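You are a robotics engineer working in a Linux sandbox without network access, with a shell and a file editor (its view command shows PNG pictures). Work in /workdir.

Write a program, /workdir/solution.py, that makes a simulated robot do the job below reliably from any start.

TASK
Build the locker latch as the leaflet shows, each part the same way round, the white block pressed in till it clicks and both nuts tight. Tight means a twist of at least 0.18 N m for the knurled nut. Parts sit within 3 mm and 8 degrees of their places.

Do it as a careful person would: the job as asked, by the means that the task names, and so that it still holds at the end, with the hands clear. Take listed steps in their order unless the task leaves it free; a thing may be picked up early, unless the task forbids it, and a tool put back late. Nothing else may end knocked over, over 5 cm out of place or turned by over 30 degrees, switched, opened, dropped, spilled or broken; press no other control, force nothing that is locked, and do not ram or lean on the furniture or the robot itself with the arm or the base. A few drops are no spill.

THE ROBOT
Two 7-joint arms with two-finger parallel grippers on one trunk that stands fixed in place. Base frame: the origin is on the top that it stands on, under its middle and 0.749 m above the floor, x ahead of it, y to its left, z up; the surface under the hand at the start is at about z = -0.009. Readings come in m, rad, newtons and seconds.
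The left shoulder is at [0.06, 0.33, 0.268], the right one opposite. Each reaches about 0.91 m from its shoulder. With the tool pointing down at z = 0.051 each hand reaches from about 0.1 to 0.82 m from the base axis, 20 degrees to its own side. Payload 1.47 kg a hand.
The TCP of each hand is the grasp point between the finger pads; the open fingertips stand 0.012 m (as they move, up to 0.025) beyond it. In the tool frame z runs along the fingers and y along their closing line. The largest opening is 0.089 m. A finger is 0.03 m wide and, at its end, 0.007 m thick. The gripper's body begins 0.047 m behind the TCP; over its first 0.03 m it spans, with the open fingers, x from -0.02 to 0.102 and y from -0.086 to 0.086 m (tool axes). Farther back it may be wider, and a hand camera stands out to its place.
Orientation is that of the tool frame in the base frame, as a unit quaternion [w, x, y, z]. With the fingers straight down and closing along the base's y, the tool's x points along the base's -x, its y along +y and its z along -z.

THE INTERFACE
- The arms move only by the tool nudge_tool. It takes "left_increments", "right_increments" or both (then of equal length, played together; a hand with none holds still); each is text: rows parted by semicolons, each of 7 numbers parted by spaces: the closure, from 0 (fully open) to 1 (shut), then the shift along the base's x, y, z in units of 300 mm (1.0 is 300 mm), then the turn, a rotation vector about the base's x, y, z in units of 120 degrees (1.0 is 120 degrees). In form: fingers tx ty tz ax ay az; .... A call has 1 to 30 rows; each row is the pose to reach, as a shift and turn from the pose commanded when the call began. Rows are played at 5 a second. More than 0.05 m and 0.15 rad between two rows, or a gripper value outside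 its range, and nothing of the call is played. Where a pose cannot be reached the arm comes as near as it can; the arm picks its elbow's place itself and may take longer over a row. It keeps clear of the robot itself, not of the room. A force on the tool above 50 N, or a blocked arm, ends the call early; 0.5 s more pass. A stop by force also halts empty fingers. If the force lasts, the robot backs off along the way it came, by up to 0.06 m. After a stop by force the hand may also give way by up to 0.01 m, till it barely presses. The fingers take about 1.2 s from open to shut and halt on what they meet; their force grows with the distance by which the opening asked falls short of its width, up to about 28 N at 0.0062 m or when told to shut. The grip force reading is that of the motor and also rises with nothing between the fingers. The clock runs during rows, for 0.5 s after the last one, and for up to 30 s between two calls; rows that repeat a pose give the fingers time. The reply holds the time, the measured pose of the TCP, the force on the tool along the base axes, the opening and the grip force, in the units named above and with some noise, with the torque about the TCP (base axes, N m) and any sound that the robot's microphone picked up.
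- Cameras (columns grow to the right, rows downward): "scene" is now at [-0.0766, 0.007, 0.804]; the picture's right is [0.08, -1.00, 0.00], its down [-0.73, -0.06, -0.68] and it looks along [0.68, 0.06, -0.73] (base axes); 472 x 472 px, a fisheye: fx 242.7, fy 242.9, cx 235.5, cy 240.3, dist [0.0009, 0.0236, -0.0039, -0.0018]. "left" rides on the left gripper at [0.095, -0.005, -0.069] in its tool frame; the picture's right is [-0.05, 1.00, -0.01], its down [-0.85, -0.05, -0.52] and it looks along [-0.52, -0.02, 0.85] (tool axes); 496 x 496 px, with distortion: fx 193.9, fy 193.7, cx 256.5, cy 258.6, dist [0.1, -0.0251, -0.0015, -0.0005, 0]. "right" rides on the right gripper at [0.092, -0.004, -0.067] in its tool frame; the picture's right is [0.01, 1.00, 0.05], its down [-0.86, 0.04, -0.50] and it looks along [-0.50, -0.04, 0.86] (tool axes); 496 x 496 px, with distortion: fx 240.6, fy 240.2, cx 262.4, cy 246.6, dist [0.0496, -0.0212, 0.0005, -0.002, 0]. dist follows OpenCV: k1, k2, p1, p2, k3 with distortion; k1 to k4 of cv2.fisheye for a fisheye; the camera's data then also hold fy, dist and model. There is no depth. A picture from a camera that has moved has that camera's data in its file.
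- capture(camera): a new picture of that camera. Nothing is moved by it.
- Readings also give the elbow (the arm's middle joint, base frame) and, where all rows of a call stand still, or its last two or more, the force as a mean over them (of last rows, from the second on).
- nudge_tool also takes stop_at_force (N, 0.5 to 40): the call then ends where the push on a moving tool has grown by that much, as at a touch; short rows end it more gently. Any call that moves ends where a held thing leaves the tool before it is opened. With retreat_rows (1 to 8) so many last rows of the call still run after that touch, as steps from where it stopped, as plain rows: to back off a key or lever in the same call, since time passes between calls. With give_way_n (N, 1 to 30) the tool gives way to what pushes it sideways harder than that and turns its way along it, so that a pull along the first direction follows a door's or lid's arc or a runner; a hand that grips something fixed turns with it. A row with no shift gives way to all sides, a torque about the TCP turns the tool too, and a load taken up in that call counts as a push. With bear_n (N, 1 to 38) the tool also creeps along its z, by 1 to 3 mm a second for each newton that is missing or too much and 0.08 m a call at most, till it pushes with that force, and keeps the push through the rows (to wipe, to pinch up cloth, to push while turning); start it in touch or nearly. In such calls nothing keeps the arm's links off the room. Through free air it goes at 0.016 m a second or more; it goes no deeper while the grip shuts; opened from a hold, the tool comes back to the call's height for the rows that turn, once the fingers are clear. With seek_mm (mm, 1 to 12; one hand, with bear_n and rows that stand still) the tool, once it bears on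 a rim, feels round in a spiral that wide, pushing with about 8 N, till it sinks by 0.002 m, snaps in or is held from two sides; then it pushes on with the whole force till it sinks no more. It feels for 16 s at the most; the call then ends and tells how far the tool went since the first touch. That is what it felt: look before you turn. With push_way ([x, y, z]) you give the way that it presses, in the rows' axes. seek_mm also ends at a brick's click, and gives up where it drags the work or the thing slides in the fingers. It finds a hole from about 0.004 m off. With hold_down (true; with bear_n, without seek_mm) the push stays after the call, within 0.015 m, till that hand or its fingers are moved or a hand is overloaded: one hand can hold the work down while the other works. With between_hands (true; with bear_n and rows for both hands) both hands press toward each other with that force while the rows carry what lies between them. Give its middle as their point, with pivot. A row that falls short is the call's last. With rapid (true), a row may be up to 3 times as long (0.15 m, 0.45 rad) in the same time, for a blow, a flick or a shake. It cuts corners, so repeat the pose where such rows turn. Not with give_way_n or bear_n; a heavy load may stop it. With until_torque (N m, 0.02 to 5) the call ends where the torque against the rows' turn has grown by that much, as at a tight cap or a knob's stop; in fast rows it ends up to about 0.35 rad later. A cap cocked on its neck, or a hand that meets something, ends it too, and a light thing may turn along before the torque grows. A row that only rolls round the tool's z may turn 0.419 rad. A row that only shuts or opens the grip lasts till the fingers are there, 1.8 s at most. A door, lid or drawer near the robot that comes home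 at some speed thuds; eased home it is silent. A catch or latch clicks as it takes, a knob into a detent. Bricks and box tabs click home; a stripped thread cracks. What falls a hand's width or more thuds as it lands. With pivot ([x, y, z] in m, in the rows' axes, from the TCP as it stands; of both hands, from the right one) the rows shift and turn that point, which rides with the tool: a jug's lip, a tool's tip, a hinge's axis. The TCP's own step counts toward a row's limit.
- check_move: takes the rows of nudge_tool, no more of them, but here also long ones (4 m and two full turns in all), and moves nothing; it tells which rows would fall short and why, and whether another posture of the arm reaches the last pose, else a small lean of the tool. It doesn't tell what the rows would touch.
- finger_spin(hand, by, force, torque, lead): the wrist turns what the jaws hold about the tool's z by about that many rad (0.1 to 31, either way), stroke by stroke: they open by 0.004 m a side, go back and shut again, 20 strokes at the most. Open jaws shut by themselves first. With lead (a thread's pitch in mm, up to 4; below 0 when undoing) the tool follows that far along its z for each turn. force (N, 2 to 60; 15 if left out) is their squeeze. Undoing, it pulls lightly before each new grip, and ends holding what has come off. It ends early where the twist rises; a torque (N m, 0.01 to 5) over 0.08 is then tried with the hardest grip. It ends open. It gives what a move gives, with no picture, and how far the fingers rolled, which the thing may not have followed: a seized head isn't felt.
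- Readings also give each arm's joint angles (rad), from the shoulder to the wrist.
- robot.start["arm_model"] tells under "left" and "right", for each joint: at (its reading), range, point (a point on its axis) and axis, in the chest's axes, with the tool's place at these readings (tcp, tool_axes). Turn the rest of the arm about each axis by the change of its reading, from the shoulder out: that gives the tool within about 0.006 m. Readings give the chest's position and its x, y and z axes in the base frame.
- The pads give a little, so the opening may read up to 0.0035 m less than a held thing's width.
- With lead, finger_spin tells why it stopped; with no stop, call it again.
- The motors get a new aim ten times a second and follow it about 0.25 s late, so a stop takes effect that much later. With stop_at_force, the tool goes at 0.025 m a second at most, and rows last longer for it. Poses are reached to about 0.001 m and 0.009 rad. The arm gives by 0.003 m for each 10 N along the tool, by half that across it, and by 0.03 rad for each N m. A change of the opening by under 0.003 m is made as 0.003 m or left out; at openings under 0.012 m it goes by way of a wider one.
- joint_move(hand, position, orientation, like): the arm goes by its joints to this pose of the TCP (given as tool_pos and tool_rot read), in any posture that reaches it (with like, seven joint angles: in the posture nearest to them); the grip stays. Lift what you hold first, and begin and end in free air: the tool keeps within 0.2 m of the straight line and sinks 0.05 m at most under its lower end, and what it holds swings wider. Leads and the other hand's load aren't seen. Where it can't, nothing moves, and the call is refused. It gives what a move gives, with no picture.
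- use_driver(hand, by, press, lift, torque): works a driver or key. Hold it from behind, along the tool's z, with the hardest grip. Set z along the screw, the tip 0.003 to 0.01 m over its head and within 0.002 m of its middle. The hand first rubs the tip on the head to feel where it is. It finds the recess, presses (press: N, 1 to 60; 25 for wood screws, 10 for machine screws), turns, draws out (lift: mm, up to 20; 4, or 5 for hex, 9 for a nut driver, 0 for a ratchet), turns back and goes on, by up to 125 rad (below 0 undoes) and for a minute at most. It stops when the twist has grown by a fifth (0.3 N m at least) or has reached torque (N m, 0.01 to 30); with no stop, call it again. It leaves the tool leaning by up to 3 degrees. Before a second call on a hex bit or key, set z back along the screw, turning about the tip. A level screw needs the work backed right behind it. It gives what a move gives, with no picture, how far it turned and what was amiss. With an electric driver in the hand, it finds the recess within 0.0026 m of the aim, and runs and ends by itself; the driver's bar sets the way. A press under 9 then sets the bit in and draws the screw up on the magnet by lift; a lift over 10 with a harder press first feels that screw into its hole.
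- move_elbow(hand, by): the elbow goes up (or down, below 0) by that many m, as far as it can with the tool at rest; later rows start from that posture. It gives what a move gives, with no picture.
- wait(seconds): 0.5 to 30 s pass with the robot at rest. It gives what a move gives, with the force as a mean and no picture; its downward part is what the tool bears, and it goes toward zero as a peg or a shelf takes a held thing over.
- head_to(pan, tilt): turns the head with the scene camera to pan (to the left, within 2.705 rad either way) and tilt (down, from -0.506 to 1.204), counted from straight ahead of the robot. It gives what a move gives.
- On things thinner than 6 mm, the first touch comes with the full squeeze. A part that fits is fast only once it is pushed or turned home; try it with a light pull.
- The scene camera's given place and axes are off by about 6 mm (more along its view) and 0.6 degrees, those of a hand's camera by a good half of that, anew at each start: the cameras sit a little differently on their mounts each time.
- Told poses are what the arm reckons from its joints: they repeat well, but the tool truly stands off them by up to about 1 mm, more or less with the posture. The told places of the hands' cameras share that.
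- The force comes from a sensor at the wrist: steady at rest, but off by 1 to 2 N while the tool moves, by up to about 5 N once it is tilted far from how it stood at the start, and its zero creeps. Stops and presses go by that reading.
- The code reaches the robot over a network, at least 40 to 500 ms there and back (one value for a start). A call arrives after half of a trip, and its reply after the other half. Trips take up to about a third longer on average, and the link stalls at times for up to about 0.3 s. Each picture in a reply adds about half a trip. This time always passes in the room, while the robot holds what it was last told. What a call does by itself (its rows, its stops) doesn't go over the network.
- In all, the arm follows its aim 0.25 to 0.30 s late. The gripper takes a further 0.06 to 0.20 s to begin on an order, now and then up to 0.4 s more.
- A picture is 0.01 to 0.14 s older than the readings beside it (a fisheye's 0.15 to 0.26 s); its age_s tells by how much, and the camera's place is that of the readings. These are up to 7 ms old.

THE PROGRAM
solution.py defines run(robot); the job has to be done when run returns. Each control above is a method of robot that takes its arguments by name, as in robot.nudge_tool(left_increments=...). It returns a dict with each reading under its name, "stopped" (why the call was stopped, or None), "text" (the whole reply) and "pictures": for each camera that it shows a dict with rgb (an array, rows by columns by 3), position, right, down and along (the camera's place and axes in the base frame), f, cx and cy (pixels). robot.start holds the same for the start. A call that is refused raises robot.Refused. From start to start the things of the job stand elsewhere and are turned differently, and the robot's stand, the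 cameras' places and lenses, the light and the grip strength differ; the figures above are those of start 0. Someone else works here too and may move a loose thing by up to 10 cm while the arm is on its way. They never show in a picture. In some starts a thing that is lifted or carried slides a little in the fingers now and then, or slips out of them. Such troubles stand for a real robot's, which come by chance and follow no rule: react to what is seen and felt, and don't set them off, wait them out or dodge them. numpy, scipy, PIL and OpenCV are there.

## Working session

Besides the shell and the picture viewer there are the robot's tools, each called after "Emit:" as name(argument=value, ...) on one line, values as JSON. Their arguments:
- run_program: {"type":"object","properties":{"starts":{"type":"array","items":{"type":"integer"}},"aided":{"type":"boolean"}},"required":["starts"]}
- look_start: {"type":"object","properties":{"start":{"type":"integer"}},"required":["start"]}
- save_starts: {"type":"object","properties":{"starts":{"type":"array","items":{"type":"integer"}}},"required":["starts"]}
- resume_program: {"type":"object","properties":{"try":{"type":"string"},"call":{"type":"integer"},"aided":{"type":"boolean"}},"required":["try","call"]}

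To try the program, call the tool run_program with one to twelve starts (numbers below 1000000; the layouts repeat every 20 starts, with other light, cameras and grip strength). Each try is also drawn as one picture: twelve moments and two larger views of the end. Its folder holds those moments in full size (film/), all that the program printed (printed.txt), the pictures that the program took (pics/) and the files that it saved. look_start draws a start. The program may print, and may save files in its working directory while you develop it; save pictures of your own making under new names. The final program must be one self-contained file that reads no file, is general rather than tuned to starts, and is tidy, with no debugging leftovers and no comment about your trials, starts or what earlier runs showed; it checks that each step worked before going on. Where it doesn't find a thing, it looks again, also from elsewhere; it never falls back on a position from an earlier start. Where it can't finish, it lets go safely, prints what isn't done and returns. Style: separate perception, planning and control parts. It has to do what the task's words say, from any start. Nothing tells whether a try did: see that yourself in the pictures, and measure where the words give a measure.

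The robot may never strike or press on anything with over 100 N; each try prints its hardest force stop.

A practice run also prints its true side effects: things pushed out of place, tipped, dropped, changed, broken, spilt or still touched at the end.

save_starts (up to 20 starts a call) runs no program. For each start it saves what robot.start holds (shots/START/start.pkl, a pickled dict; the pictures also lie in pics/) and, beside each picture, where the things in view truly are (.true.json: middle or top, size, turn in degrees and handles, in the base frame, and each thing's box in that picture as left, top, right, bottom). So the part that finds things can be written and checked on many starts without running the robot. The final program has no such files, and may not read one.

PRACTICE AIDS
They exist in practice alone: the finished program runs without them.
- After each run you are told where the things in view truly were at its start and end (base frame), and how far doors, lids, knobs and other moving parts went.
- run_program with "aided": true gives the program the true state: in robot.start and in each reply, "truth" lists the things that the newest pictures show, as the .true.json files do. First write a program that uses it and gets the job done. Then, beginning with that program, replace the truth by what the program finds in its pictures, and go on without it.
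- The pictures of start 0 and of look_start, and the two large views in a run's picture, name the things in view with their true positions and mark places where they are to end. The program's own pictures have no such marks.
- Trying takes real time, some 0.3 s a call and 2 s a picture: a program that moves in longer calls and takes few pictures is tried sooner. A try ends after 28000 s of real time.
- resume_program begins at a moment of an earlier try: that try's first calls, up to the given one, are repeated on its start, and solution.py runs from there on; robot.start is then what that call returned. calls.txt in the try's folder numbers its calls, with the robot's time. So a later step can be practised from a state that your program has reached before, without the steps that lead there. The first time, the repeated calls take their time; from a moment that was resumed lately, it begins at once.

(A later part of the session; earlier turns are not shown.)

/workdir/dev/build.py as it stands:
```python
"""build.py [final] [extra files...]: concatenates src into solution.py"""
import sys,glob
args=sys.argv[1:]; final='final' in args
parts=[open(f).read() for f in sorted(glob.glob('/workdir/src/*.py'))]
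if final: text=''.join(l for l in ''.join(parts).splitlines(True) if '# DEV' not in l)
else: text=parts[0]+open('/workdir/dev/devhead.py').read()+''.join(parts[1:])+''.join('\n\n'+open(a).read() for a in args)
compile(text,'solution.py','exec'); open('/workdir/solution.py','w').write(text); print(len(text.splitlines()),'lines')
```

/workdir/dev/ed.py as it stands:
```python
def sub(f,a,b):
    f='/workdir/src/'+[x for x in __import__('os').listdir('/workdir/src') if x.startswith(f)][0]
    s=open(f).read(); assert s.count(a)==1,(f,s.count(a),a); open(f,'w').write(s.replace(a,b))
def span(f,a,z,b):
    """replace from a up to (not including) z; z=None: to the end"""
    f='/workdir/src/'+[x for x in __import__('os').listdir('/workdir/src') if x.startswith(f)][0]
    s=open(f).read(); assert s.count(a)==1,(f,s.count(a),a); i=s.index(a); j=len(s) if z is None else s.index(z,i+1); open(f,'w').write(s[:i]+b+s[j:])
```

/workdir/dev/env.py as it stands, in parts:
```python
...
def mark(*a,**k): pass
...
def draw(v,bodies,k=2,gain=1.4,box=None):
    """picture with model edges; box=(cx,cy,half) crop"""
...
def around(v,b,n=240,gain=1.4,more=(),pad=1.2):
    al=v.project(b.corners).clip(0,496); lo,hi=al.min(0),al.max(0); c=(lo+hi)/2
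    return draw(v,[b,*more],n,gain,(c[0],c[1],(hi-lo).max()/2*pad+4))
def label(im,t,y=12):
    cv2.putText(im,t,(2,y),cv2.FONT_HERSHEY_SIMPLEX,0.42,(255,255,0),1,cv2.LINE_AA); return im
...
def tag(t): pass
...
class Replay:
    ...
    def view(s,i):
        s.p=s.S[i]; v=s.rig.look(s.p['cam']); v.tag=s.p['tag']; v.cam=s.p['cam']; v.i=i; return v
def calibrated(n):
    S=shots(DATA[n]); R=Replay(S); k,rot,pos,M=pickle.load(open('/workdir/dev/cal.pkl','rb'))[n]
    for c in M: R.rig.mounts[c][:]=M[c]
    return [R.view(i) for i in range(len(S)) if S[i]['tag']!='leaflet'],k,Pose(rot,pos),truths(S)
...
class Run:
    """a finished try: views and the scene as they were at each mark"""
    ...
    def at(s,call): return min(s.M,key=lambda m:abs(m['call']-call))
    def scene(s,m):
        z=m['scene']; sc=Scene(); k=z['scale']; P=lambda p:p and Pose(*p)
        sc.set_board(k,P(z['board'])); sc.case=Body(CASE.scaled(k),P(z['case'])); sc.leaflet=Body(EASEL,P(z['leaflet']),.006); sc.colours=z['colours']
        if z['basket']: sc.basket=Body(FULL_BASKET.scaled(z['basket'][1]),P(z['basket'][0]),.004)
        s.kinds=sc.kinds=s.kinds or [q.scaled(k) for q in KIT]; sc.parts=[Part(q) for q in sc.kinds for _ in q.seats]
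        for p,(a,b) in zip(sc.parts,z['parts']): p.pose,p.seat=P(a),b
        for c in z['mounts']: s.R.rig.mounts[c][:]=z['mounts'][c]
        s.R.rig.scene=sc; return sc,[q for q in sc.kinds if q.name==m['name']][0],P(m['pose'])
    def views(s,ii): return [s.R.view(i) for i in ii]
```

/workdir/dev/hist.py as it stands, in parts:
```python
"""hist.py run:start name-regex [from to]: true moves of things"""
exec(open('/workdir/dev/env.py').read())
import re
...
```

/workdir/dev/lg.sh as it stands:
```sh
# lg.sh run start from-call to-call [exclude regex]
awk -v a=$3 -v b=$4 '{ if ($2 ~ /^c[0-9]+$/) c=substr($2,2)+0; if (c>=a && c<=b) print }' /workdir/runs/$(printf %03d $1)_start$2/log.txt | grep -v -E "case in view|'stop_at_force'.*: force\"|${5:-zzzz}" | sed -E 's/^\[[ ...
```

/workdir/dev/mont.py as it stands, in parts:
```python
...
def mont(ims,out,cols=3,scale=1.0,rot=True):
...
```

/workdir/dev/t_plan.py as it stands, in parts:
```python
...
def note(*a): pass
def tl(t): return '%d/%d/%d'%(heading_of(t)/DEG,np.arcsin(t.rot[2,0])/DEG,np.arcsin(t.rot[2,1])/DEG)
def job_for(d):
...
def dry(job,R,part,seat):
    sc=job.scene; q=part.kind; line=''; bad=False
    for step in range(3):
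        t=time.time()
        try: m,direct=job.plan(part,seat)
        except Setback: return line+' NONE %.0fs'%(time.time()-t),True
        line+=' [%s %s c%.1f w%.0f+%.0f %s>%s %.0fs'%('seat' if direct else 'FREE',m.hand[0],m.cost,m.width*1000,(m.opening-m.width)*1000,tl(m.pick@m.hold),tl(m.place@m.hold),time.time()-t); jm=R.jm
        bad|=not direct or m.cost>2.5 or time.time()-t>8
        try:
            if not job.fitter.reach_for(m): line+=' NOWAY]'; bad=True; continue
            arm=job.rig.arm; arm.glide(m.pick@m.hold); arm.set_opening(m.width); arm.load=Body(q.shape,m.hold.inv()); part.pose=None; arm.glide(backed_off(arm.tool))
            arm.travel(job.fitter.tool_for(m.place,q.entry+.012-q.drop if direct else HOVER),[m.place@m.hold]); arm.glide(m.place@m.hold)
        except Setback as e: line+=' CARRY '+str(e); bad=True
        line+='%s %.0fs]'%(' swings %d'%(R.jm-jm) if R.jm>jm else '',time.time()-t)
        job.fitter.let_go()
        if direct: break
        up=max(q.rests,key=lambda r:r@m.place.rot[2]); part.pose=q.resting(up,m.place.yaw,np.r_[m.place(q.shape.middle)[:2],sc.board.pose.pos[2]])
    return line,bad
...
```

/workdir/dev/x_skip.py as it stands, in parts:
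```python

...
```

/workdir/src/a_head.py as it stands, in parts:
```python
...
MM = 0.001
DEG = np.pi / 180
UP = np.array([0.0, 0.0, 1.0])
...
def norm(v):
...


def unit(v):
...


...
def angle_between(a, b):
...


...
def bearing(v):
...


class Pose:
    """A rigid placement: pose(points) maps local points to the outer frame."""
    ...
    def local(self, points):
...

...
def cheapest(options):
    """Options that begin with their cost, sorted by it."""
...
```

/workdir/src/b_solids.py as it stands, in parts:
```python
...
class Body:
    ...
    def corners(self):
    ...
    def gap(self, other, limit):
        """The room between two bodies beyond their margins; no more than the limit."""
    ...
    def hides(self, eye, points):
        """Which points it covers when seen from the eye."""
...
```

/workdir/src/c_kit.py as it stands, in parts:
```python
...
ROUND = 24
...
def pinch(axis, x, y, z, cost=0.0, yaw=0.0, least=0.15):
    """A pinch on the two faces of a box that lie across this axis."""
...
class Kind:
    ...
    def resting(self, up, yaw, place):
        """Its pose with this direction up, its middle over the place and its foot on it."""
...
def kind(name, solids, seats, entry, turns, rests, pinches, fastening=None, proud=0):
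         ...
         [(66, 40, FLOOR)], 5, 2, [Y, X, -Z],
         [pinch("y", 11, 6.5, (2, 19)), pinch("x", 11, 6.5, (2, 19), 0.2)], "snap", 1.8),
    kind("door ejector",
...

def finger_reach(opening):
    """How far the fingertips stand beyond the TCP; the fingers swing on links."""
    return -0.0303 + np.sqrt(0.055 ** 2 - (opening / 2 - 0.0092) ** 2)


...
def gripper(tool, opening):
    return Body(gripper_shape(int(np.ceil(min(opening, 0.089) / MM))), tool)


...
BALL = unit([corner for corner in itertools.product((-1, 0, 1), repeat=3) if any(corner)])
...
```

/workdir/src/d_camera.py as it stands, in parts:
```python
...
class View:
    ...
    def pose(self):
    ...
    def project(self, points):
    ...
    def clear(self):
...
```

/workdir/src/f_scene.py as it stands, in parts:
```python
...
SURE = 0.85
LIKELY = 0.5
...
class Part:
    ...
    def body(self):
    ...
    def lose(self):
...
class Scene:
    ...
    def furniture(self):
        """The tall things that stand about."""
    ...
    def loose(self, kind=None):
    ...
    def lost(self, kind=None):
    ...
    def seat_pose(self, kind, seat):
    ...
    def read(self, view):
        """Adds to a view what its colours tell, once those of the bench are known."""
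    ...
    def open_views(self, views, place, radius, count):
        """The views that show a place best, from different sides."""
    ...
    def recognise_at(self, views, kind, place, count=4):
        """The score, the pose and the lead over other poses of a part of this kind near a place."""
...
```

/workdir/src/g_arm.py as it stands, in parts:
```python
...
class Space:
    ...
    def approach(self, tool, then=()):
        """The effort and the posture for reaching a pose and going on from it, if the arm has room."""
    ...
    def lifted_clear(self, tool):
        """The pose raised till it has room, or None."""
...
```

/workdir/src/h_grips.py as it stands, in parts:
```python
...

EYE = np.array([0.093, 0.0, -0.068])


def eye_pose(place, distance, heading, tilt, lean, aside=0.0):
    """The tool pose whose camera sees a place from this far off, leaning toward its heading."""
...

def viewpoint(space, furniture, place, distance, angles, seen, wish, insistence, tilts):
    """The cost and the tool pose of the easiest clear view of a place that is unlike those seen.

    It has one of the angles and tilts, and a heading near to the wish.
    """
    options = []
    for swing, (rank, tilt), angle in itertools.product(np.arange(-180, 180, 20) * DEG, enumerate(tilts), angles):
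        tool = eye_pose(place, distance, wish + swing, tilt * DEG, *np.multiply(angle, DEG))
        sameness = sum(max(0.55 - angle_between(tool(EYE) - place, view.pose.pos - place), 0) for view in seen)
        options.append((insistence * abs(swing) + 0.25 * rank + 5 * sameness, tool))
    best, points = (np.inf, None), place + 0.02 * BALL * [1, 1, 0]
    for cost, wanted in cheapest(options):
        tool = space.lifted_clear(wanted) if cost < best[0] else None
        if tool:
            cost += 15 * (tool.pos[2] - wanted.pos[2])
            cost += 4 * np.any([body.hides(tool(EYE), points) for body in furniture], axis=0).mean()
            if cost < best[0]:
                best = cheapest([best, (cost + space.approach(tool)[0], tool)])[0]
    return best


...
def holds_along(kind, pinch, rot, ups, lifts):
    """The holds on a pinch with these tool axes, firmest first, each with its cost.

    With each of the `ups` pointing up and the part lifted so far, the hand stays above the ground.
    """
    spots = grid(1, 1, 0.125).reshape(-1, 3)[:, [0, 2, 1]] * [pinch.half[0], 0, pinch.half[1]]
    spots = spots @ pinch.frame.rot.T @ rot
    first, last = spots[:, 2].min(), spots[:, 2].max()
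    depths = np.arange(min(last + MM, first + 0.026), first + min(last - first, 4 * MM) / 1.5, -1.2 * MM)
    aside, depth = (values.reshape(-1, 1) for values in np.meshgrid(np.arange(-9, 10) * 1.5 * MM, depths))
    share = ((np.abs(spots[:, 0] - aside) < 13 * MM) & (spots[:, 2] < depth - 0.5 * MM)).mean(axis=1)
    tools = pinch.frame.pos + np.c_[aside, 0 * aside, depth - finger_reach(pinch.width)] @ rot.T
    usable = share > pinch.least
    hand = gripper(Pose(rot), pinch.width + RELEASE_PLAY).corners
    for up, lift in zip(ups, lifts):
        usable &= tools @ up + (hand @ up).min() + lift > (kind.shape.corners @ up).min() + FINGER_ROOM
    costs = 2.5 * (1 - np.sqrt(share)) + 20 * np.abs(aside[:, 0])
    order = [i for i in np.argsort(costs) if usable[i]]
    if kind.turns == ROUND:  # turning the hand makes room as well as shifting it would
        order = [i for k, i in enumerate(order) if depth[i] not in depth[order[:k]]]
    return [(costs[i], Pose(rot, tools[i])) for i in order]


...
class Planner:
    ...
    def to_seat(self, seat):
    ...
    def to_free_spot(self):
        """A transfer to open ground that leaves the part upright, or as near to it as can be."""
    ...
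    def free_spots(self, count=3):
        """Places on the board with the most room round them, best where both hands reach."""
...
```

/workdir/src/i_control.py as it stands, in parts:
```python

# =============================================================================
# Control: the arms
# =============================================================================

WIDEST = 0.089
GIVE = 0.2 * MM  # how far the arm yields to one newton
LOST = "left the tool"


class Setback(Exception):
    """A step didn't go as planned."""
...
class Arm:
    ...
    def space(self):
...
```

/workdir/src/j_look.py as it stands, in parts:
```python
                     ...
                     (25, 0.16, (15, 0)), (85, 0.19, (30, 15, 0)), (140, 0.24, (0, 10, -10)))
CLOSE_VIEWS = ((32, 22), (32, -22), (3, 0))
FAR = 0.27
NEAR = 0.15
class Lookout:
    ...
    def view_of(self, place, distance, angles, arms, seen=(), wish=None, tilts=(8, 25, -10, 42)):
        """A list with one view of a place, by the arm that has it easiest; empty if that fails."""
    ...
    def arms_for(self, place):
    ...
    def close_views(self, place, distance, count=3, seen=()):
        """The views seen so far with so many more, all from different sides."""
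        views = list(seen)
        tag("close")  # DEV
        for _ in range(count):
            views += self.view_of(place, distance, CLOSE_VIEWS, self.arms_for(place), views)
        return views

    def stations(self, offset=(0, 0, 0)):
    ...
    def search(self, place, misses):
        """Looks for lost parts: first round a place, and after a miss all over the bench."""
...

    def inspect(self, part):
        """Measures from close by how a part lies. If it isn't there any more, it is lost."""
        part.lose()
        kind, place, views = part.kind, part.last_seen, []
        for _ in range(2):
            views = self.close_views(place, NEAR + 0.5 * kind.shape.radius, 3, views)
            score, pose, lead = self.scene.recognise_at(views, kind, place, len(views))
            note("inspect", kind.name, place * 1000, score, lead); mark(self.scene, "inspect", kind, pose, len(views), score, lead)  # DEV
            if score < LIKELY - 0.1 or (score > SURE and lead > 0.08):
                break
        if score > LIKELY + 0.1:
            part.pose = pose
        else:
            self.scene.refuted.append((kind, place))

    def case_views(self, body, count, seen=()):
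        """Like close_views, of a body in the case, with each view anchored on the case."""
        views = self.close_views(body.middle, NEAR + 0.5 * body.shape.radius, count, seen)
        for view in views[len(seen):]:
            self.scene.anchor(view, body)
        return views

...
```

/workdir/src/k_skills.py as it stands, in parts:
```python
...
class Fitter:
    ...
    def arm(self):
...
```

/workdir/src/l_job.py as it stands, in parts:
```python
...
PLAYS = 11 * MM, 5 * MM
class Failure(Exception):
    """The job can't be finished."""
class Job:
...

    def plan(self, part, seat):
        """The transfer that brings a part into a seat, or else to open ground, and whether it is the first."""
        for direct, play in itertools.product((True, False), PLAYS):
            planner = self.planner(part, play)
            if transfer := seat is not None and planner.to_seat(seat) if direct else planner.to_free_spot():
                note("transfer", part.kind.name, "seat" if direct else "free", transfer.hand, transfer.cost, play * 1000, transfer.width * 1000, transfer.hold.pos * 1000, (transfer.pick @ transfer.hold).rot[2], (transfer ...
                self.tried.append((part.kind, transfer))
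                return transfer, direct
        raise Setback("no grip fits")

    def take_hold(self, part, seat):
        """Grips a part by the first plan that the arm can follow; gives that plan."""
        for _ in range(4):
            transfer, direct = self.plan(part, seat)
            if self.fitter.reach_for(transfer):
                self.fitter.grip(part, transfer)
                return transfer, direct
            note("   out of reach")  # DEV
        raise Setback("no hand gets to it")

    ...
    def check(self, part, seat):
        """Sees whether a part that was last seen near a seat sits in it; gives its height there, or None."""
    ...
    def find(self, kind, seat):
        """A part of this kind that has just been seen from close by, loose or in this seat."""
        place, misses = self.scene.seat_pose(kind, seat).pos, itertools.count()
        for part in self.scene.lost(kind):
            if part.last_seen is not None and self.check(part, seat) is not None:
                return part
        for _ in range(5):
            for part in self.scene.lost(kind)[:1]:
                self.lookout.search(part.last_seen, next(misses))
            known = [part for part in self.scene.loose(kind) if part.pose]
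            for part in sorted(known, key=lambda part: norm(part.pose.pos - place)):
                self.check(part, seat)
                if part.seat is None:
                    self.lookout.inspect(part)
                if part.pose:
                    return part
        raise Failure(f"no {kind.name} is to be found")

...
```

View /workdir/v/a.png

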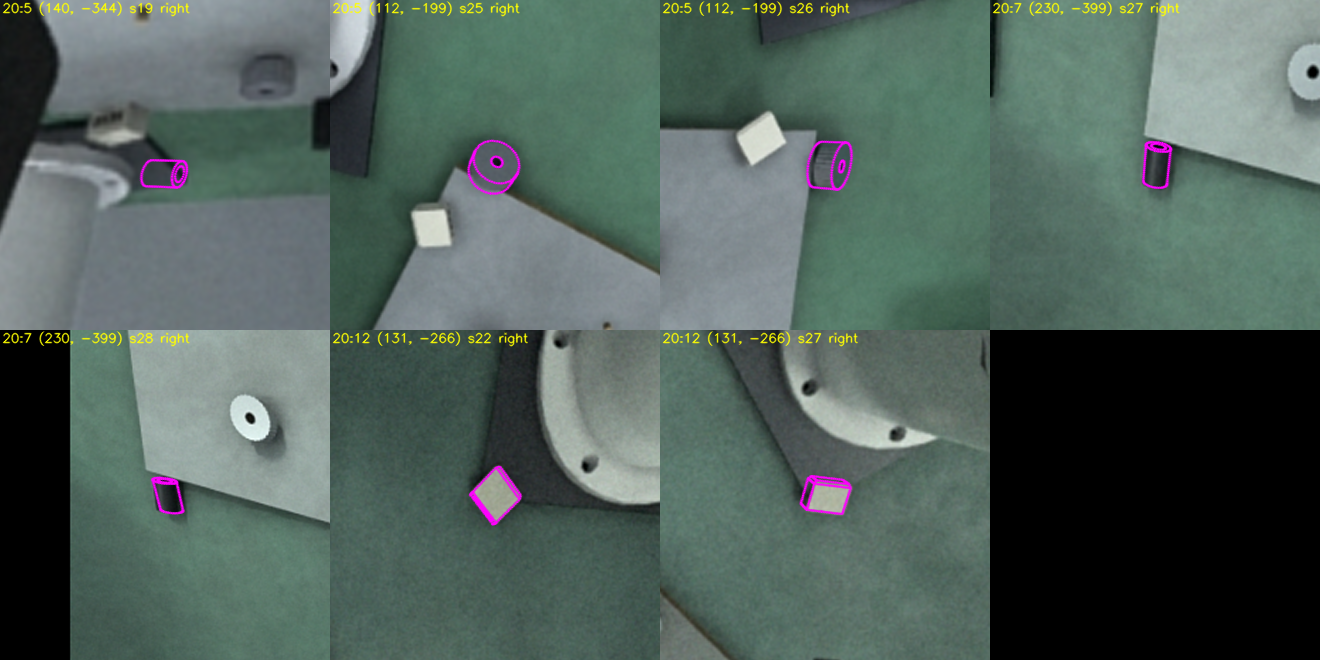

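```bash
cd /workdir && cat > /tmp/e.py <<'EOF'
exec(open('/workdir/dev/ed.py').read())
sub('h_','if kind.turns == ROUND:  # turning','if kind.turns == ROUND and abs(ups[0][2]) > 0.9:  # turning')
EOF
python3 /tmp/e.py; W=170 bash dev/lg.sh 20 12 0 9999 | grep -E "terminal|no view"; python3 dev/hist.py 20:12 'terminal' 0 9999 | head;  export OMP_NUM_THREADS=1 OPENBLAS_NUM_THREADS=1; (timeout 560 python3 dev/t_plan.py 20:5 20:7 > /tmp/a.txt 2>&1 &  timeout 560 python3 dev/t_plan.py 20:12 > /tmp/b.txt 2>&1; wait); cat /tmp/a.txt /tmp/b.txt | grep -E "spacer|nut|20:12"
```

```text
c96 s28 terminal block [130.34 -264.68 5.33] 1.185 0.1168
c166 s44 inspect terminal block [130.63 -265.98 -1.3 ] 0 0
c237 s62 terminal block [172.73 280.84 16.8 ] 0.5628 0.05395
c250 s65 inspect terminal block [171.39 286.64 14.76] 0.6036 0.04415
c265 s68 inspect terminal block [171.39 286.64 14.76] 0.5128 0.01373
c33 s7 calib block 131 -266 -1 y 139 t 90
20:5 spacer [ 140. -344.]  NONE 43s
20:5 knurled nut [ 112. -199.]  [seat r c8.8 w24+5 23/30/30>16/0/0 6s swings 2 11s]
20:7 spacer [ 230. -399.]  [FREE r c3.8 w13+11 94/63/0>150/-16/0 9s swings 1 9s] [seat r c0.5 w13+11 150/0/0>153/0/0 2s 2s]
20:12 terminal block [ 131. -266.]  [FREE l c3.2 w21+11 229/60/0>240/-30/0 1s 1s] [seat l c0.9 w21+11 240/0/0>189/0/0 2s 2s]
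20:12 door ejector [183. 261.]  [seat l c8.0 w40+11 -39/0/0>-80/0/0 3s NOWAY] [seat l c10.5 w11+11 230/15/0>189/14/0 3s swings 2 4s]
20:12 latch pawl [241. 339.]  [seat r c3.1 w17+11 -41/-10/0>99/-9/0 1s 1s]
```

```bash
cd /workdir && W=170 bash dev/lg.sh 20 12 158 180 | head -12; cat > /tmp/p.py <<'EOF'
exec(open('/workdir/dev/env.py').read())
ims=[]
r=Run('20:12'); sc,k,p=r.scene(r.at(166)); P=np.array([.131,-.266,0])
for v in r.views(range(41,49)):
    im=draw(v,[],0.6,1.5); m=cv2.resize(v.clear,im.shape[1::-1]); im[m==0]=im[m==0]*[1,.6,.6]; px=v.project(P)*.6; cv2.circle(im,(int(px[0]),int(px[1])),10,(255,255,0),1)
    ims.append(label(im,f's{v.i} {v.cam} {v.tag} c{r.S[v.i]["call"]}'))
mont(ims,'/workdir/v/a.png',4,1,False)
EOF
python3 /tmp/p.py
```

```text
c166 s44 check relay circuit 1.48 0.8439 0.7872 [-0.04 0.21 0.06 -0.88 -8.27 -10.54]
c166 s44 inspect terminal block [130.63 -265.98 -1.3 ] 0 0
c166 s44 swing right False [1.91 0.02 -1.03 2.59 0.28 0.46 -1.1 ] [-0.42 -0.48 0.5 2.8 -2.63 -0.81 1.43]
c169 s44 > joint_move {'hand': 'right', 'position': array([0.23, -0.04, 0.18])} {}
c172 s45 swing right False [-0.48 -0.51 0.54 2.81 -2.6 -0.83 1.39] [1.42 0.19 0. 2.87 2.21 -0.78 -0.1 ]
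c175 s45 > joint_move {'hand': 'right', 'position': array([0.31, -0.12, 0.18])} {}
c178 s46 swing right False [1.22 0.19 0.19 2.88 2.18 -0.8 -0.08] [1.18 -1.17 0. 3.06 0.08 1.4 0.48]
```

View /workdir/v/a.png

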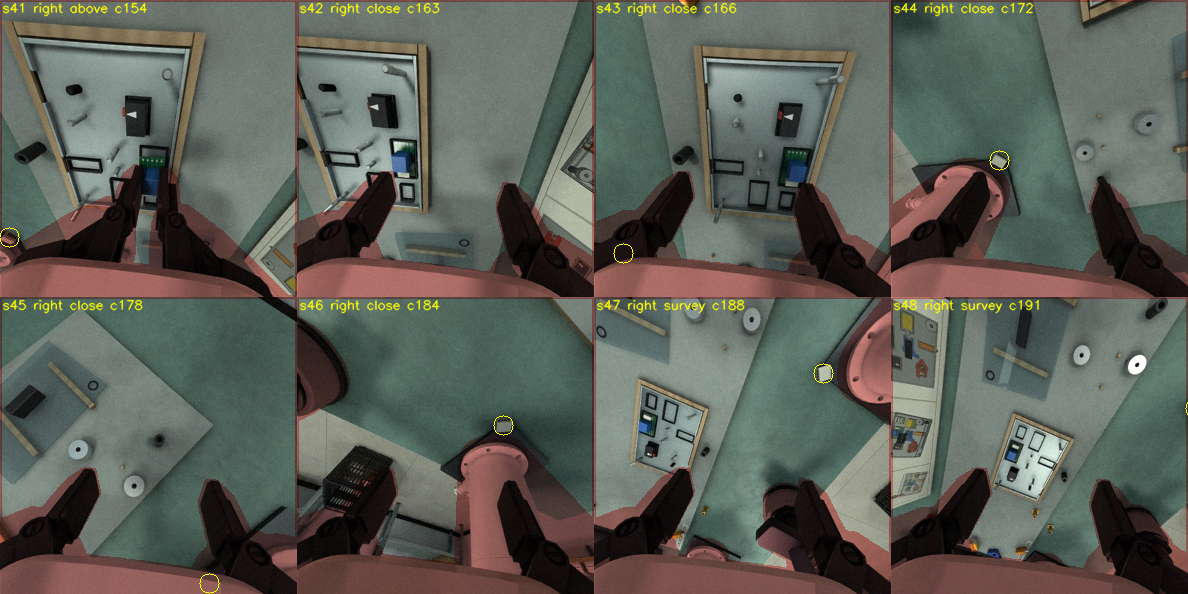

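```bash
cd /workdir && cat > /tmp/e.py <<'EOF'
exec(open('/workdir/dev/ed.py').read())
sub('h_','''EYE = np.array([0.093, 0.0, -0.068])
''','''EYE = np.array([0.093, 0.0, -0.068])
GAZE = np.array([-0.51, 0.0, 0.86])
''')
span('h_','def viewpoint(','''

# =============================================================================
# Planning: grips''','''def hidden_share(tool, place, furniture):
    """How much of the ground round a place is out of the picture or behind something."""
    points, eye = place + 0.02 * BALL * [1, 1, 0], tool(EYE)
    hidden = [body.hides(eye + 0.04 * unit(place - eye), points) for body in (gripper(tool, WIDEST), *furniture)]
    return np.any([unit(points - eye) @ tool.rot @ GAZE < np.cos(43 * DEG), *hidden], axis=0).mean()


def viewpoint(space, furniture, place, distance, angles, seen, wish, insistence, tilts):
    """The cost and the tool pose of the easiest clear view of a place that is unlike those seen.

    It has one of the angles and tilts, and a heading near to the wish.
    """
    options = []
    for swing, (rank, tilt), angle in itertools.product(np.arange(-180, 180, 20) * DEG, enumerate(tilts), angles):
        tool = eye_pose(place, distance, wish + swing, tilt * DEG, *np.multiply(angle, DEG))
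        sameness = sum(max(0.55 - angle_between(tool(EYE) - place, view.pose.pos - place), 0) for view in seen)
        options.append((insistence * abs(swing) + 0.25 * rank + 5 * sameness + 0.5 * (angle[0] < 0), tool))
    best = np.inf, None
    for cost, wanted in cheapest(options):
        tool = space.lifted_clear(wanted) if cost < best[0] else None
        if tool and (hidden := hidden_share(tool, place, furniture)) < 0.5:
            cost += 15 * (tool.pos[2] - wanted.pos[2]) + 4 * hidden
            if cost < best[0]:
                best = cheapest([best, (cost + space.approach(tool)[0], tool)])[0]
    return best
''')
sub('i_','WIDEST = 0.089\n','')
sub('c_','''

def finger_reach(''','''
WIDEST = 0.089


def finger_reach(''')
sub('c_','min(opening, 0.089)','min(opening, WIDEST)')
sub('j_','CLOSE_VIEWS = ((32, 22), (32, -22), (3, 0))','CLOSE_VIEWS = ((32, 22), (32, -22), (3, 0), (-20, 0), (-8, 25), (-8, -25))')
sub('j_','''        views = list(seen)
        tag("close")  # DEV
        for _ in range(count):
            views += self.view_of(place, distance, CLOSE_VIEWS, self.arms_for(place), views)
        return views
''','''        views, arms = list(seen), self.arms_for(place)
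        tag("close")  # DEV
        for _ in range(count):
            views += (self.view_of(place, distance, CLOSE_VIEWS, arms, views)
                      or self.view_of(place, 1.4 * distance, CLOSE_VIEWS, arms, views))
        return views
''')
EOF
python3 /tmp/e.py; cat > /tmp/p.py <<'EOF'
LIB=1
exec(open('/workdir/dev/t_plan.py').read())
for a in CLOSE_VIEWS+((8,0),(20,0),(-2,0),(43,0),(13,0),(28,0)): print(a,[round(hidden_share(eye_pose(np.zeros(3),.16,0,t*DEG,a[0]*DEG,a[1]*DEG),np.zeros(3),[]),2) for t in (8,25,-10,42)])
for d,P in (('20:12',(131,-266,0)),('20:0',(47,80,0)),('20:7',(127,213,10)),('20:4',(152,161,10)),('20:5',(112,-199,5)),('20:5',(350,-99,10))):
    job,R=job_for(d); P=np.array(P)*MM
    class V: pass
    def look(c):
        v=V(); t=job.rig.arm.tool; v.pose=Pose(pos=t(EYE)); w=v.pose.pos-P; print('  ',c,tl(t),'d%.0f from %d/%d'%(norm(w)*1000,bearing(w)/DEG,angle_between(w,UP)/DEG),'hid %.2f'%hidden_share(t,P,job.scene.furniture()),'swings',R.jm,'%.0fs'%(time.time()-t0),end=';'); return v
    job.rig.look=look; t0=time.time(); print('\n',d,end=''); job.lookout.close_views(P,.158)
EOF
python3 /tmp/p.py
```

```text
(32, 22) [np.float64(0.0), np.float64(0.54), np.float64(0.0), np.float64(0.88)]
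(32, -22) [np.float64(0.0), np.float64(0.54), np.float64(0.0), np.float64(0.88)]
(3, 0) [np.float64(0.0), np.float64(0.0), np.float64(0.04), np.float64(0.0)]
(-20, 0) [np.float64(0.42), np.float64(0.0), np.float64(1.0), np.float64(0.0)]
(-8, 25) [np.float64(0.15), np.float64(0.0), np.float64(1.0), np.float64(0.0)]
(-8, -25) [np.float64(0.15), np.float64(0.0), np.float64(1.0), np.float64(0.0)]
(8, 0) [np.float64(0.0), np.float64(0.0), np.float64(0.0), np.float64(0.0)]
(20, 0) [np.float64(0.0), np.float64(0.0), np.float64(0.0), np.float64(0.0)]
(-2, 0) [np.float64(0.0), np.float64(0.0), np.float64(0.42), np.float64(0.0)]
(43, 0) [np.float64(0.0), np.float64(0.0), np.float64(0.0), np.float64(1.0)]
(13, 0) [np.float64(0.0), np.float64(0.0), np.float64(0.0), np.float64(0.0)]
(28, 0) [np.float64(0.0), np.float64(0.0), np.float64(0.0), np.float64(0.35)]

 20:12   left -85/8/0 d158 from 21/25 hid 0.15 swings 0 3s;   right 224/24/0 d175 from 118/23 hid 0.00 swings 1 7s;   right 204/24/0 d175 from -48/23 hid 0.00 swings 1 9s;
 20:0   left 175/8/0 d158 from 175/3 hid 0.00 swings 0 1s;   right 85/7/0 d186 from 52/30 hid 0.00 swings 1 3s;   right -54/-9/0 d158 from -22/36 hid 0.00 swings 1 4s;
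 20:7   left 94/24/0 d158 from 95/3 hid 0.00 swings 1 3s;   left 74/24/0 d167 from -31/24 hid 0.00 swings 1 4s;   left 74/-10/0 d158 from 42/36 hid 0.00 swings 2 6s;
 20:4   right 24/8/0 d158 from -7/36 hid 0.00 swings 1 1s;   right 44/8/0 d158 from 44/2 hid 0.00 swings 1 2s;   right 84/8/0 d158 from 52/36 hid 0.00 swings 1 2s;
 20:5   left 234/24/0 d168 from 54/18 hid 0.00 swings 1 3s;   left 234/24/0 d173 from -18/23 hid 0.00 swings 1 5s;   left 214/24/0 d173 from 108/23 hid 0.00 swings 1 7s;
 20:5   left -25/8/0 d158 from -24/2 hid 0.00 swings 1 0s;   left -25/8/0 d169 from -57/33 hid 0.00 swings 1 0s;   left -25/8/0 d169 from 7/33 hid 0.00 swings 1 0s;
```

```bash
cd /workdir && cat > /tmp/e.py <<'EOF'
exec(open('/workdir/dev/ed.py').read())
span('j_','    def inspect(','    def case_views(','''    def inspect(self, part, least=LIKELY + 0.1):
        """Measures from close by how a part lies. If it doesn't show with the least score, it is lost."""
        kind, believed, views = part.kind, part.pose, []
        for _ in range(2):
            part.pose = believed
            views = self.close_views(part.body.middle, NEAR + 0.5 * kind.shape.radius, 3, views)
            if not views:
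                return
            part.lose()
            score, pose, lead = self.scene.recognise_at(views, kind, part.last_seen, len(views))
            note("inspect", kind.name, part.last_seen * 1000, score, lead); mark(self.scene, "inspect", kind, pose, len(views), score, lead)  # DEV
            if score < LIKELY - 0.1 or (score > SURE and lead > 0.08):
                break
        if score > least:
            part.pose = pose
        else:
            self.scene.refuted.append((kind, part.last_seen))

''')
span('l_','        for _ in range(5):\n            for part in self.scene.lost','        raise Failure(f"no {kind','''        for least in np.array([0.1, 0.1, 0.1, 0, -0.05]) + LIKELY:
            if least == LIKELY:
                self.scene.refuted.clear()
            for part in self.scene.lost(kind)[:1]:
                self.lookout.search(part.last_seen, next(misses))
            known = [part for part in self.scene.loose(kind) if part.pose]
            for part in sorted(known, key=lambda part: norm(part.pose.pos - place)):
                self.check(part, seat)
                if part.seat is None:
                    self.lookout.inspect(part, least)
                if part.pose:
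                    return part
''')
EOF
python3 /tmp/e.py; python3 dev/build.py dev/x_skip.py; python3 -c "
import glob
print(sorted(int(d.split('start')[1]) for d in glob.glob('/workdir/runs/01[12]_*')))"; export OMP_NUM_THREADS=1 OPENBLAS_NUM_THREADS=1; (timeout 570 python3 dev/t_plan.py 1 11 10 > /tmp/a.txt 2>&1 &  timeout 570 python3 dev/t_plan.py 14 17 > /tmp/b.txt 2>&1; wait); cat /tmp/a.txt /tmp/b.txt
```

```text
2699 lines
[0, 1, 2, 3, 4, 5, 8, 10, 11, 13, 14, 16, 16, 17, 18]
1 terminal block [311. 248.]  [FREE l c4.9 w21+11 93/-24/0>60/65/0 1s swings 1 2s] [seat l c0.9 w21+11 59/0/0>-7/0/0 2s 2s]
1 door ejector [232. 336.]  [FREE r c1.6 w40+11 -4/-4/0>-30/-5/0 3s 3s] [FREE r c2.0 w40+11 -30/55/0>-60/-15/0 0s swings 1 1s] [seat l c1.6 w11+11 29/0/0>172/0/0 1s 1s]
1 latch pawl [496. 268.]  [seat l c2.7 w17+11 167/0/0>82/0/0 2s 2s]
1 spacer [ 188. -224.]  [seat l c2.7 w13+11 43/-5/0>37/-5/0 12s swings 1 13s]
11 terminal block [ 243. -100.]  [FREE l c3.1 w21+11 5/-29/0>59/59/0 2s 2s] [seat l c0.9 w13+11 -30/0/0>-85/0/0 3s 3s]
11 door ejector [233. 382.]  [seat r c4.1 w41+11 -45/-15/0>-85/-15/0 4s swings 1 4s]
11 brass bush [190. 384.]  [seat l c5.3 w12+11 15/-15/1>-70/-15/0 6s swings 1 7s]
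11 brass bush [168. 280.]  [FREE l c4.1 w12+11 -7/-24/0>-59/-23/0 4s swings 1 4s] [FREE r c2.6 w12+11 120/51/0>119/-29/0 1s swings 1 2s] [seat r c0.6 w12+11 119/0/0>109/0/0 1s 1s]
10 terminal block [ 145. -171.]  [FREE l c3.6 w21+11 268/55/0>240/-35/0 2s swings 2 6s] [seat l c0.9 w21+11 240/0/0>-32/0/0 2s 2s]
10 latch claw [597. 400.]  [seat l c8.1 w51+11 233/-15/0>147/-14/0 1s CARRY the left arm doesn't reach there swings 1 2s]
10 spacer [ 148. -205.]  [seat l c4.1 w13+11 76/-14/0>72/-14/0 11s swings 1 13s]
14 relay circuit [263. 344.]  [FREE l c6.5 w15+11 62/45/13>0/65/0 1s swings 1 1s] [seat l c0.7 w15+11 0/0/0>-81/0/0 0s swings 1 1s]
14 terminal block [ 406. -418.]  [FREE r c3.4 w21+11 -67/-24/0>0/65/0 2s 2s] [seat r c0.8 w21+11 0/0/0>8/0/0 2s swings 1 3s]
14 door ejector [164. 235.]  [FREE l c4.7 w39+5 18/-25/0>0/-25/0 31s 31s] [FREE r c2.5 w39+11 0/65/0>0/-16/0 0s 0s] [seat l c1.6 w11+11 270/0/0>188/0/0 1s 1s]
14 spacer [ 205. -262.]  [seat l c3.0 w13+11 -13/-10/0>233/-9/0 12s 13s]
14 knurled nut [ 257. -402.]  [FREE l c0.9 w24+11 59/-19/0>59/-20/0 6s 6s] [seat l c0.4 w24+11 59/0/0>53/0/0 0s 0s]
17 terminal block [158. -95.]  NONE 164s
17 brass bush [280. 410.]  [seat l c2.3 w11+11 254/0/0>256/0/0 8s 8s]
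17 spacer [109. -27.]  [seat l c3.7 w13+11 0/-15/0>211/-15/0 5s 5s]
```

```bash
cd /workdir && cat > /tmp/p.py <<'EOF'
LIB=1
exec(open('/workdir/dev/t_plan.py').read())
job,R=job_for('17'); sc=job.scene; part=sc.loose(sc.kinds[2])[0]; print(sc.board.pose.local(part.body.middle)*1000, sc.board.pose.rot.T@part.pose.rot, sc.board.shape.corners.min(0)*1000, part.body.gap(sc.board,.05)*1000)
V,k,C,T=calibrated(17)
mont([around(v,part.body,300,1.5,pad=4) for v in sc.open_views(V[1:],part.body.middle,.02,3)],'/workdir/v/a.png',3,1,False)
EOF
python3 /tmp/p.py
```

```text
[246.61 -99.44  -5.1 ] [[-0.26 -0.    0.97]
 [ 0.97  0.    0.26]
 [-0.    1.    0.  ]] [-368.83 -108.76  -11.35] -5.63731137663126
```

View /workdir/v/a.png

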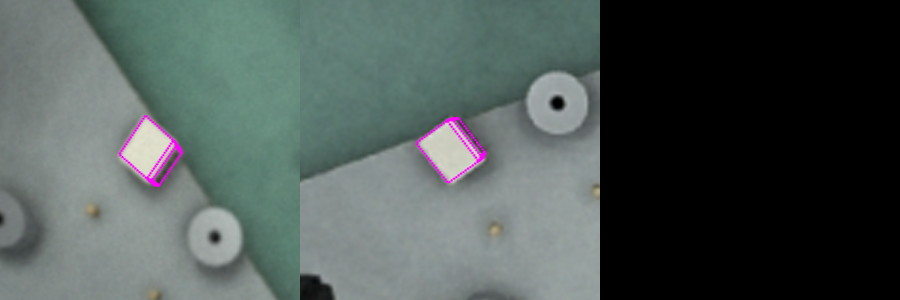

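```bash
cd /workdir && cat > /tmp/e.py <<'EOF'
exec(open('/workdir/dev/ed.py').read())
span('l_','    def plan(self','    def take_hold(','''    def plan(self, part, seat):
        """The transfer that brings a part into a seat, or to open ground if that is much easier; and which it does."""
        best = np.inf, None, False
        for direct, play in itertools.product((True, False) if seat is not None else (False,), PLAYS):
            planner = self.planner(part, play)
            surcharge = 1.5 * (play != PLAYS[0]) + (0 if direct else 2.5 + 10 * planner.was_moved)
            if surcharge + 3 < best[0] and (transfer := planner.to_seat(seat) if direct else planner.to_free_spot()):
                best = cheapest([best, (transfer.cost + surcharge, transfer, direct)])[0]
        _, transfer, direct = best
        if not transfer:
            raise Setback("no grip fits")
        note("transfer", part.kind.name, "seat" if direct else "free", transfer.hand, transfer.cost, transfer.opening * 1000, transfer.width * 1000, transfer.hold.pos * 1000, (transfer.pick @ transfer.hold).rot[2], (transfer.place @ transfer.hold).rot[2])  # DEV
        self.tried.append((part.kind, transfer))
        return transfer, direct

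''')
sub('c_','''pinch("x", 11, 6.5, (2, 19), 0.2)], "snap", 1.8),''','''pinch("x", 11, 6.5, (2, 19), 0.2), pinch("z", 10, 5.5, (0, 19), 0.5)],
         "snap", 1.8),''')
EOF
python3 /tmp/e.py; cat > dev/t_rests.py <<'EOF'
LIB=1
exec(open('/workdir/dev/t_plan.py').read())
job,R=job_for('20:8'); sc=job.scene; half=int(sys.argv[1]); rng=np.random.default_rng(half)
for i,q in enumerate(sc.kinds):
    part=sc.loose(q)[0]
    if i%2==half:
        spot=job.planner(part).free_spots()[-1:]
        for up in q.rests[1:]:
            job.tried=[]; part.pose=q.resting(up,rng.uniform(0,6),spot[0]); line,bad=dry(job,R,part,0); print(q.name,up.round(1),line.replace('w','').replace('+11',''),flush=True)
    for seat,part in enumerate(sc.loose(q)): part.pose,part.seat=sc.seat_pose(q,seat),seat
EOF
sed -i 's/for step in range(3):/for step in range(4):/' dev/t_plan.py; export OMP_NUM_THREADS=1 OPENBLAS_NUM_THREADS=1; (timeout 570 python3 dev/t_rests.py 0 > /tmp/a.txt 2>&1 &  timeout 570 python3 dev/t_rests.py 1 > /tmp/b.txt 2>&1; wait); cat /tmp/a.txt /tmp/b.txt | sed -E 's/-?[0-9]+\/(-?[0-9]+\/-?[0-9]+)/\1/g; s/ [0-9]+s( sings [0-9])? ([0-9]+s)\]/ \2]/g; s/\/0//g'
```

```text
door sensor [-0. -0. -1.]  [FREE l c2.3 27 -29>56 2s] [seat l c5.0 27 58>-14 1s]
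door sensor [-0. -1. -0.]  [FREE l c2.2 27 50>-39 1s] [seat l c0.9 27 0>0 1s]
door sensor [1. 0. 0.]  [FREE l c2.6 15 -35>54 1s] [seat l c1.0 27 0>0 1s]
door sensor [-1. -0. -0.]  [FREE l c3.1 15 -35>51/16 2s] [seat l c5.9 27 58>-14 1s]
door sensor [0.  1.  0.3]  [seat l c4.0 27 58>-14 0s]
terminal block [0. 1. 0.]  [FREE l c2.6 21 54>-35 0s] [seat l c0.8 13 0>0 2s]
terminal block [1. 0. 0.]  [FREE l c1.2 13 30>-40 0s] [seat l c0.7 13 0>0 2s]
terminal block [-0. -0. -1.]  [FREE r c3.3 21 -29>60 1s] [FREE r c2.5 21 -30>59 4s] [seat l c1.3 21 0>0 2s]
solenoid [0. 1. 0.]  [FREE l c0.6 19 0>0 0s] [FREE r c2.3 19 -35>55 2s] [FREE l c2.7 19 49>-40 2s] [seat l c1.8 19 0>0 1s]
solenoid [-0. -1. -0.]  [FREE l c0.7 19 0>0 0s] [FREE r c2.2 19 -35>55 2s] [FREE r c2.4 19 -45>45 3s] [seat l c2.3 19 0>0 1s]
solenoid [-0. -0. -1.]  [FREE l c2.2 19 50>-40 2s] [FREE l c2.2 19 49>-40 2s] [seat r c1.7 19 0>0 1s]
solenoid [-1. -0. -0.]  [FREE r c1.6 19 29>-40 1s] [seat r c1.3 19 0>0 1s]
latch pawl [-0. -0. -1.]  [FREE r c3.7 43 55>-34/-1 1s] [FREE r c4.0 43 -4/1>65 1s] [seat r c1.6 17 0>0 0s]
latch pawl [-0.1 -1.   0. ]  [FREE l c4.5 43 29/-1>-40 1s] [seat r c1.5 17 0>0 0s]
spacer [1. 0. 0.]  [FREE r c2.4 13 -35>54 3s] [seat r c0.6 13 0>0 3s]
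knurled nut [1. 0. 0.]  [FREE r c2.0 25 -24>65 1s] [seat r c0.3 25 0>0 0s]
relay circuit [-0. -0. -1.]  [FREE l c2.4 44 -35>40 1s] [FREE l c5.2 44 -34>61 1s] [seat r c1.1 15 0>0 1s]
relay circuit [ 0.   1.  -0.2]  [FREE l c5.2 44 -34>61 1s] [seat l c0.7 15 0>0 2s]
relay circuit [ 0.  -1.  -0.2]  [FREE r c4.5 44 -39>56 1s] [seat r c0.9 15 0>0 1s]
door ejector [1. 0. 0.]  [FREE r c2.1 41 65>-16 0s] [seat l c1.5 12 0>0 1s]
door ejector [-1. -0. -0.]  [FREE r c2.8 41 60>-21 1s] [seat l c1.7 12 0>0 1s]
door ejector [-0. -0. -1.]  [FREE l c3.0 41 -9>60 1s] [FREE l c3.3 41 59>-21 1s] [seat l c1.6 12 0>0 1s]
door ejector [-0. -1. -0.]  [FREE l c1.4 12 30>-40 1s] [seat l c0.9 12 0>0 1s]
brass bush [ 1.   0.  -0.2]  [FREE l c0.9 12 -6>-6 4s] [FREE l c8.3 12 56>-36 3s] [seat r c0.6 12 0>0 1s]
brass bush [-0. -0. -1.]  [FREE r c2.9 17 -40>38 1s] [FREE r c2.7 12 56>-36 1s] [seat l c0.6 12 0>0 1s]
latch claw [-0. -0. -1.]  [FREE l c4.5 53 -30>51/3 4s] [FREE l c5.9 53 -14/3>66 3s] [seat r c1.3 23 0>0 1s]
latch claw [ 0.1 -1.   0. ]  [FREE r c4.5 53 -14/3>66 1s] [seat r c0.9 23 0>0 1s]
latch claw [0.1 1.  0. ]  [FREE r c4.2 53 -29/-4>59 1s] [seat r c0.7 23 0>0 1s]
```

```bash
cd /workdir && python3 dev/build.py dev/x_skip.py && cat > /tmp/u.py <<'EOF'
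import ast,builtins,sys,re
src=open('/workdir/solution.py').read(); t=ast.parse(src)
defs=set(dir(builtins)); attrs=set()
for n in ast.walk(t):
    if isinstance(n,(ast.FunctionDef,ast.ClassDef)): defs.add(n.name)
    elif isinstance(n,ast.Name) and isinstance(n.ctx,ast.Store): defs.add(n.id)
    elif isinstance(n,ast.arg): defs.add(n.arg)
    elif isinstance(n,ast.alias): defs.add((n.asname or n.name).split('.')[0])
    elif isinstance(n,ast.ExceptHandler) and n.name: defs.add(n.name)
print('undefined',{n.id for n in ast.walk(t) if isinstance(n,ast.Name) and n.id not in defs})
names=[n.name for n in ast.walk(t) if isinstance(n,(ast.FunctionDef,ast.ClassDef))]+[x.id for n in t.body if isinstance(n,ast.Assign) for x in ast.walk(n.targets[0]) if isinstance(x,ast.Name)]
print('unused',[n for n in names if len(re.findall(r'\b'+n+r'\b',src))<2])
st={n.attr for n in ast.walk(t) if isinstance(n,ast.Attribute) and isinstance(n.ctx,ast.Store)}|defs
print('attrs',{ast.unparse(n) for n in ast.walk(t) if isinstance(n,ast.Attribute) and n.attr not in st and re.match(r'(self|arm|part|kind|scene|planner|transfer)(\.(scene|rig|fitter|lookout|arm|kind))*\.\w+$',ast.unparse(n))})
print('long',[i+1 for i,l in enumerate(src.split('\n')) if len(l)>120 and '# DEV' not in l])
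EOF
cp /tmp/u.py dev/lint.py; python3 dev/lint.py
```

```text
2705 lines
undefined set()
unused ['__call__', '__matmul__', 'on_level']
attrs {'self.__dict__'}
long [140, 143, 147, 150, 159, 160, 161, 1988, 2700]
```

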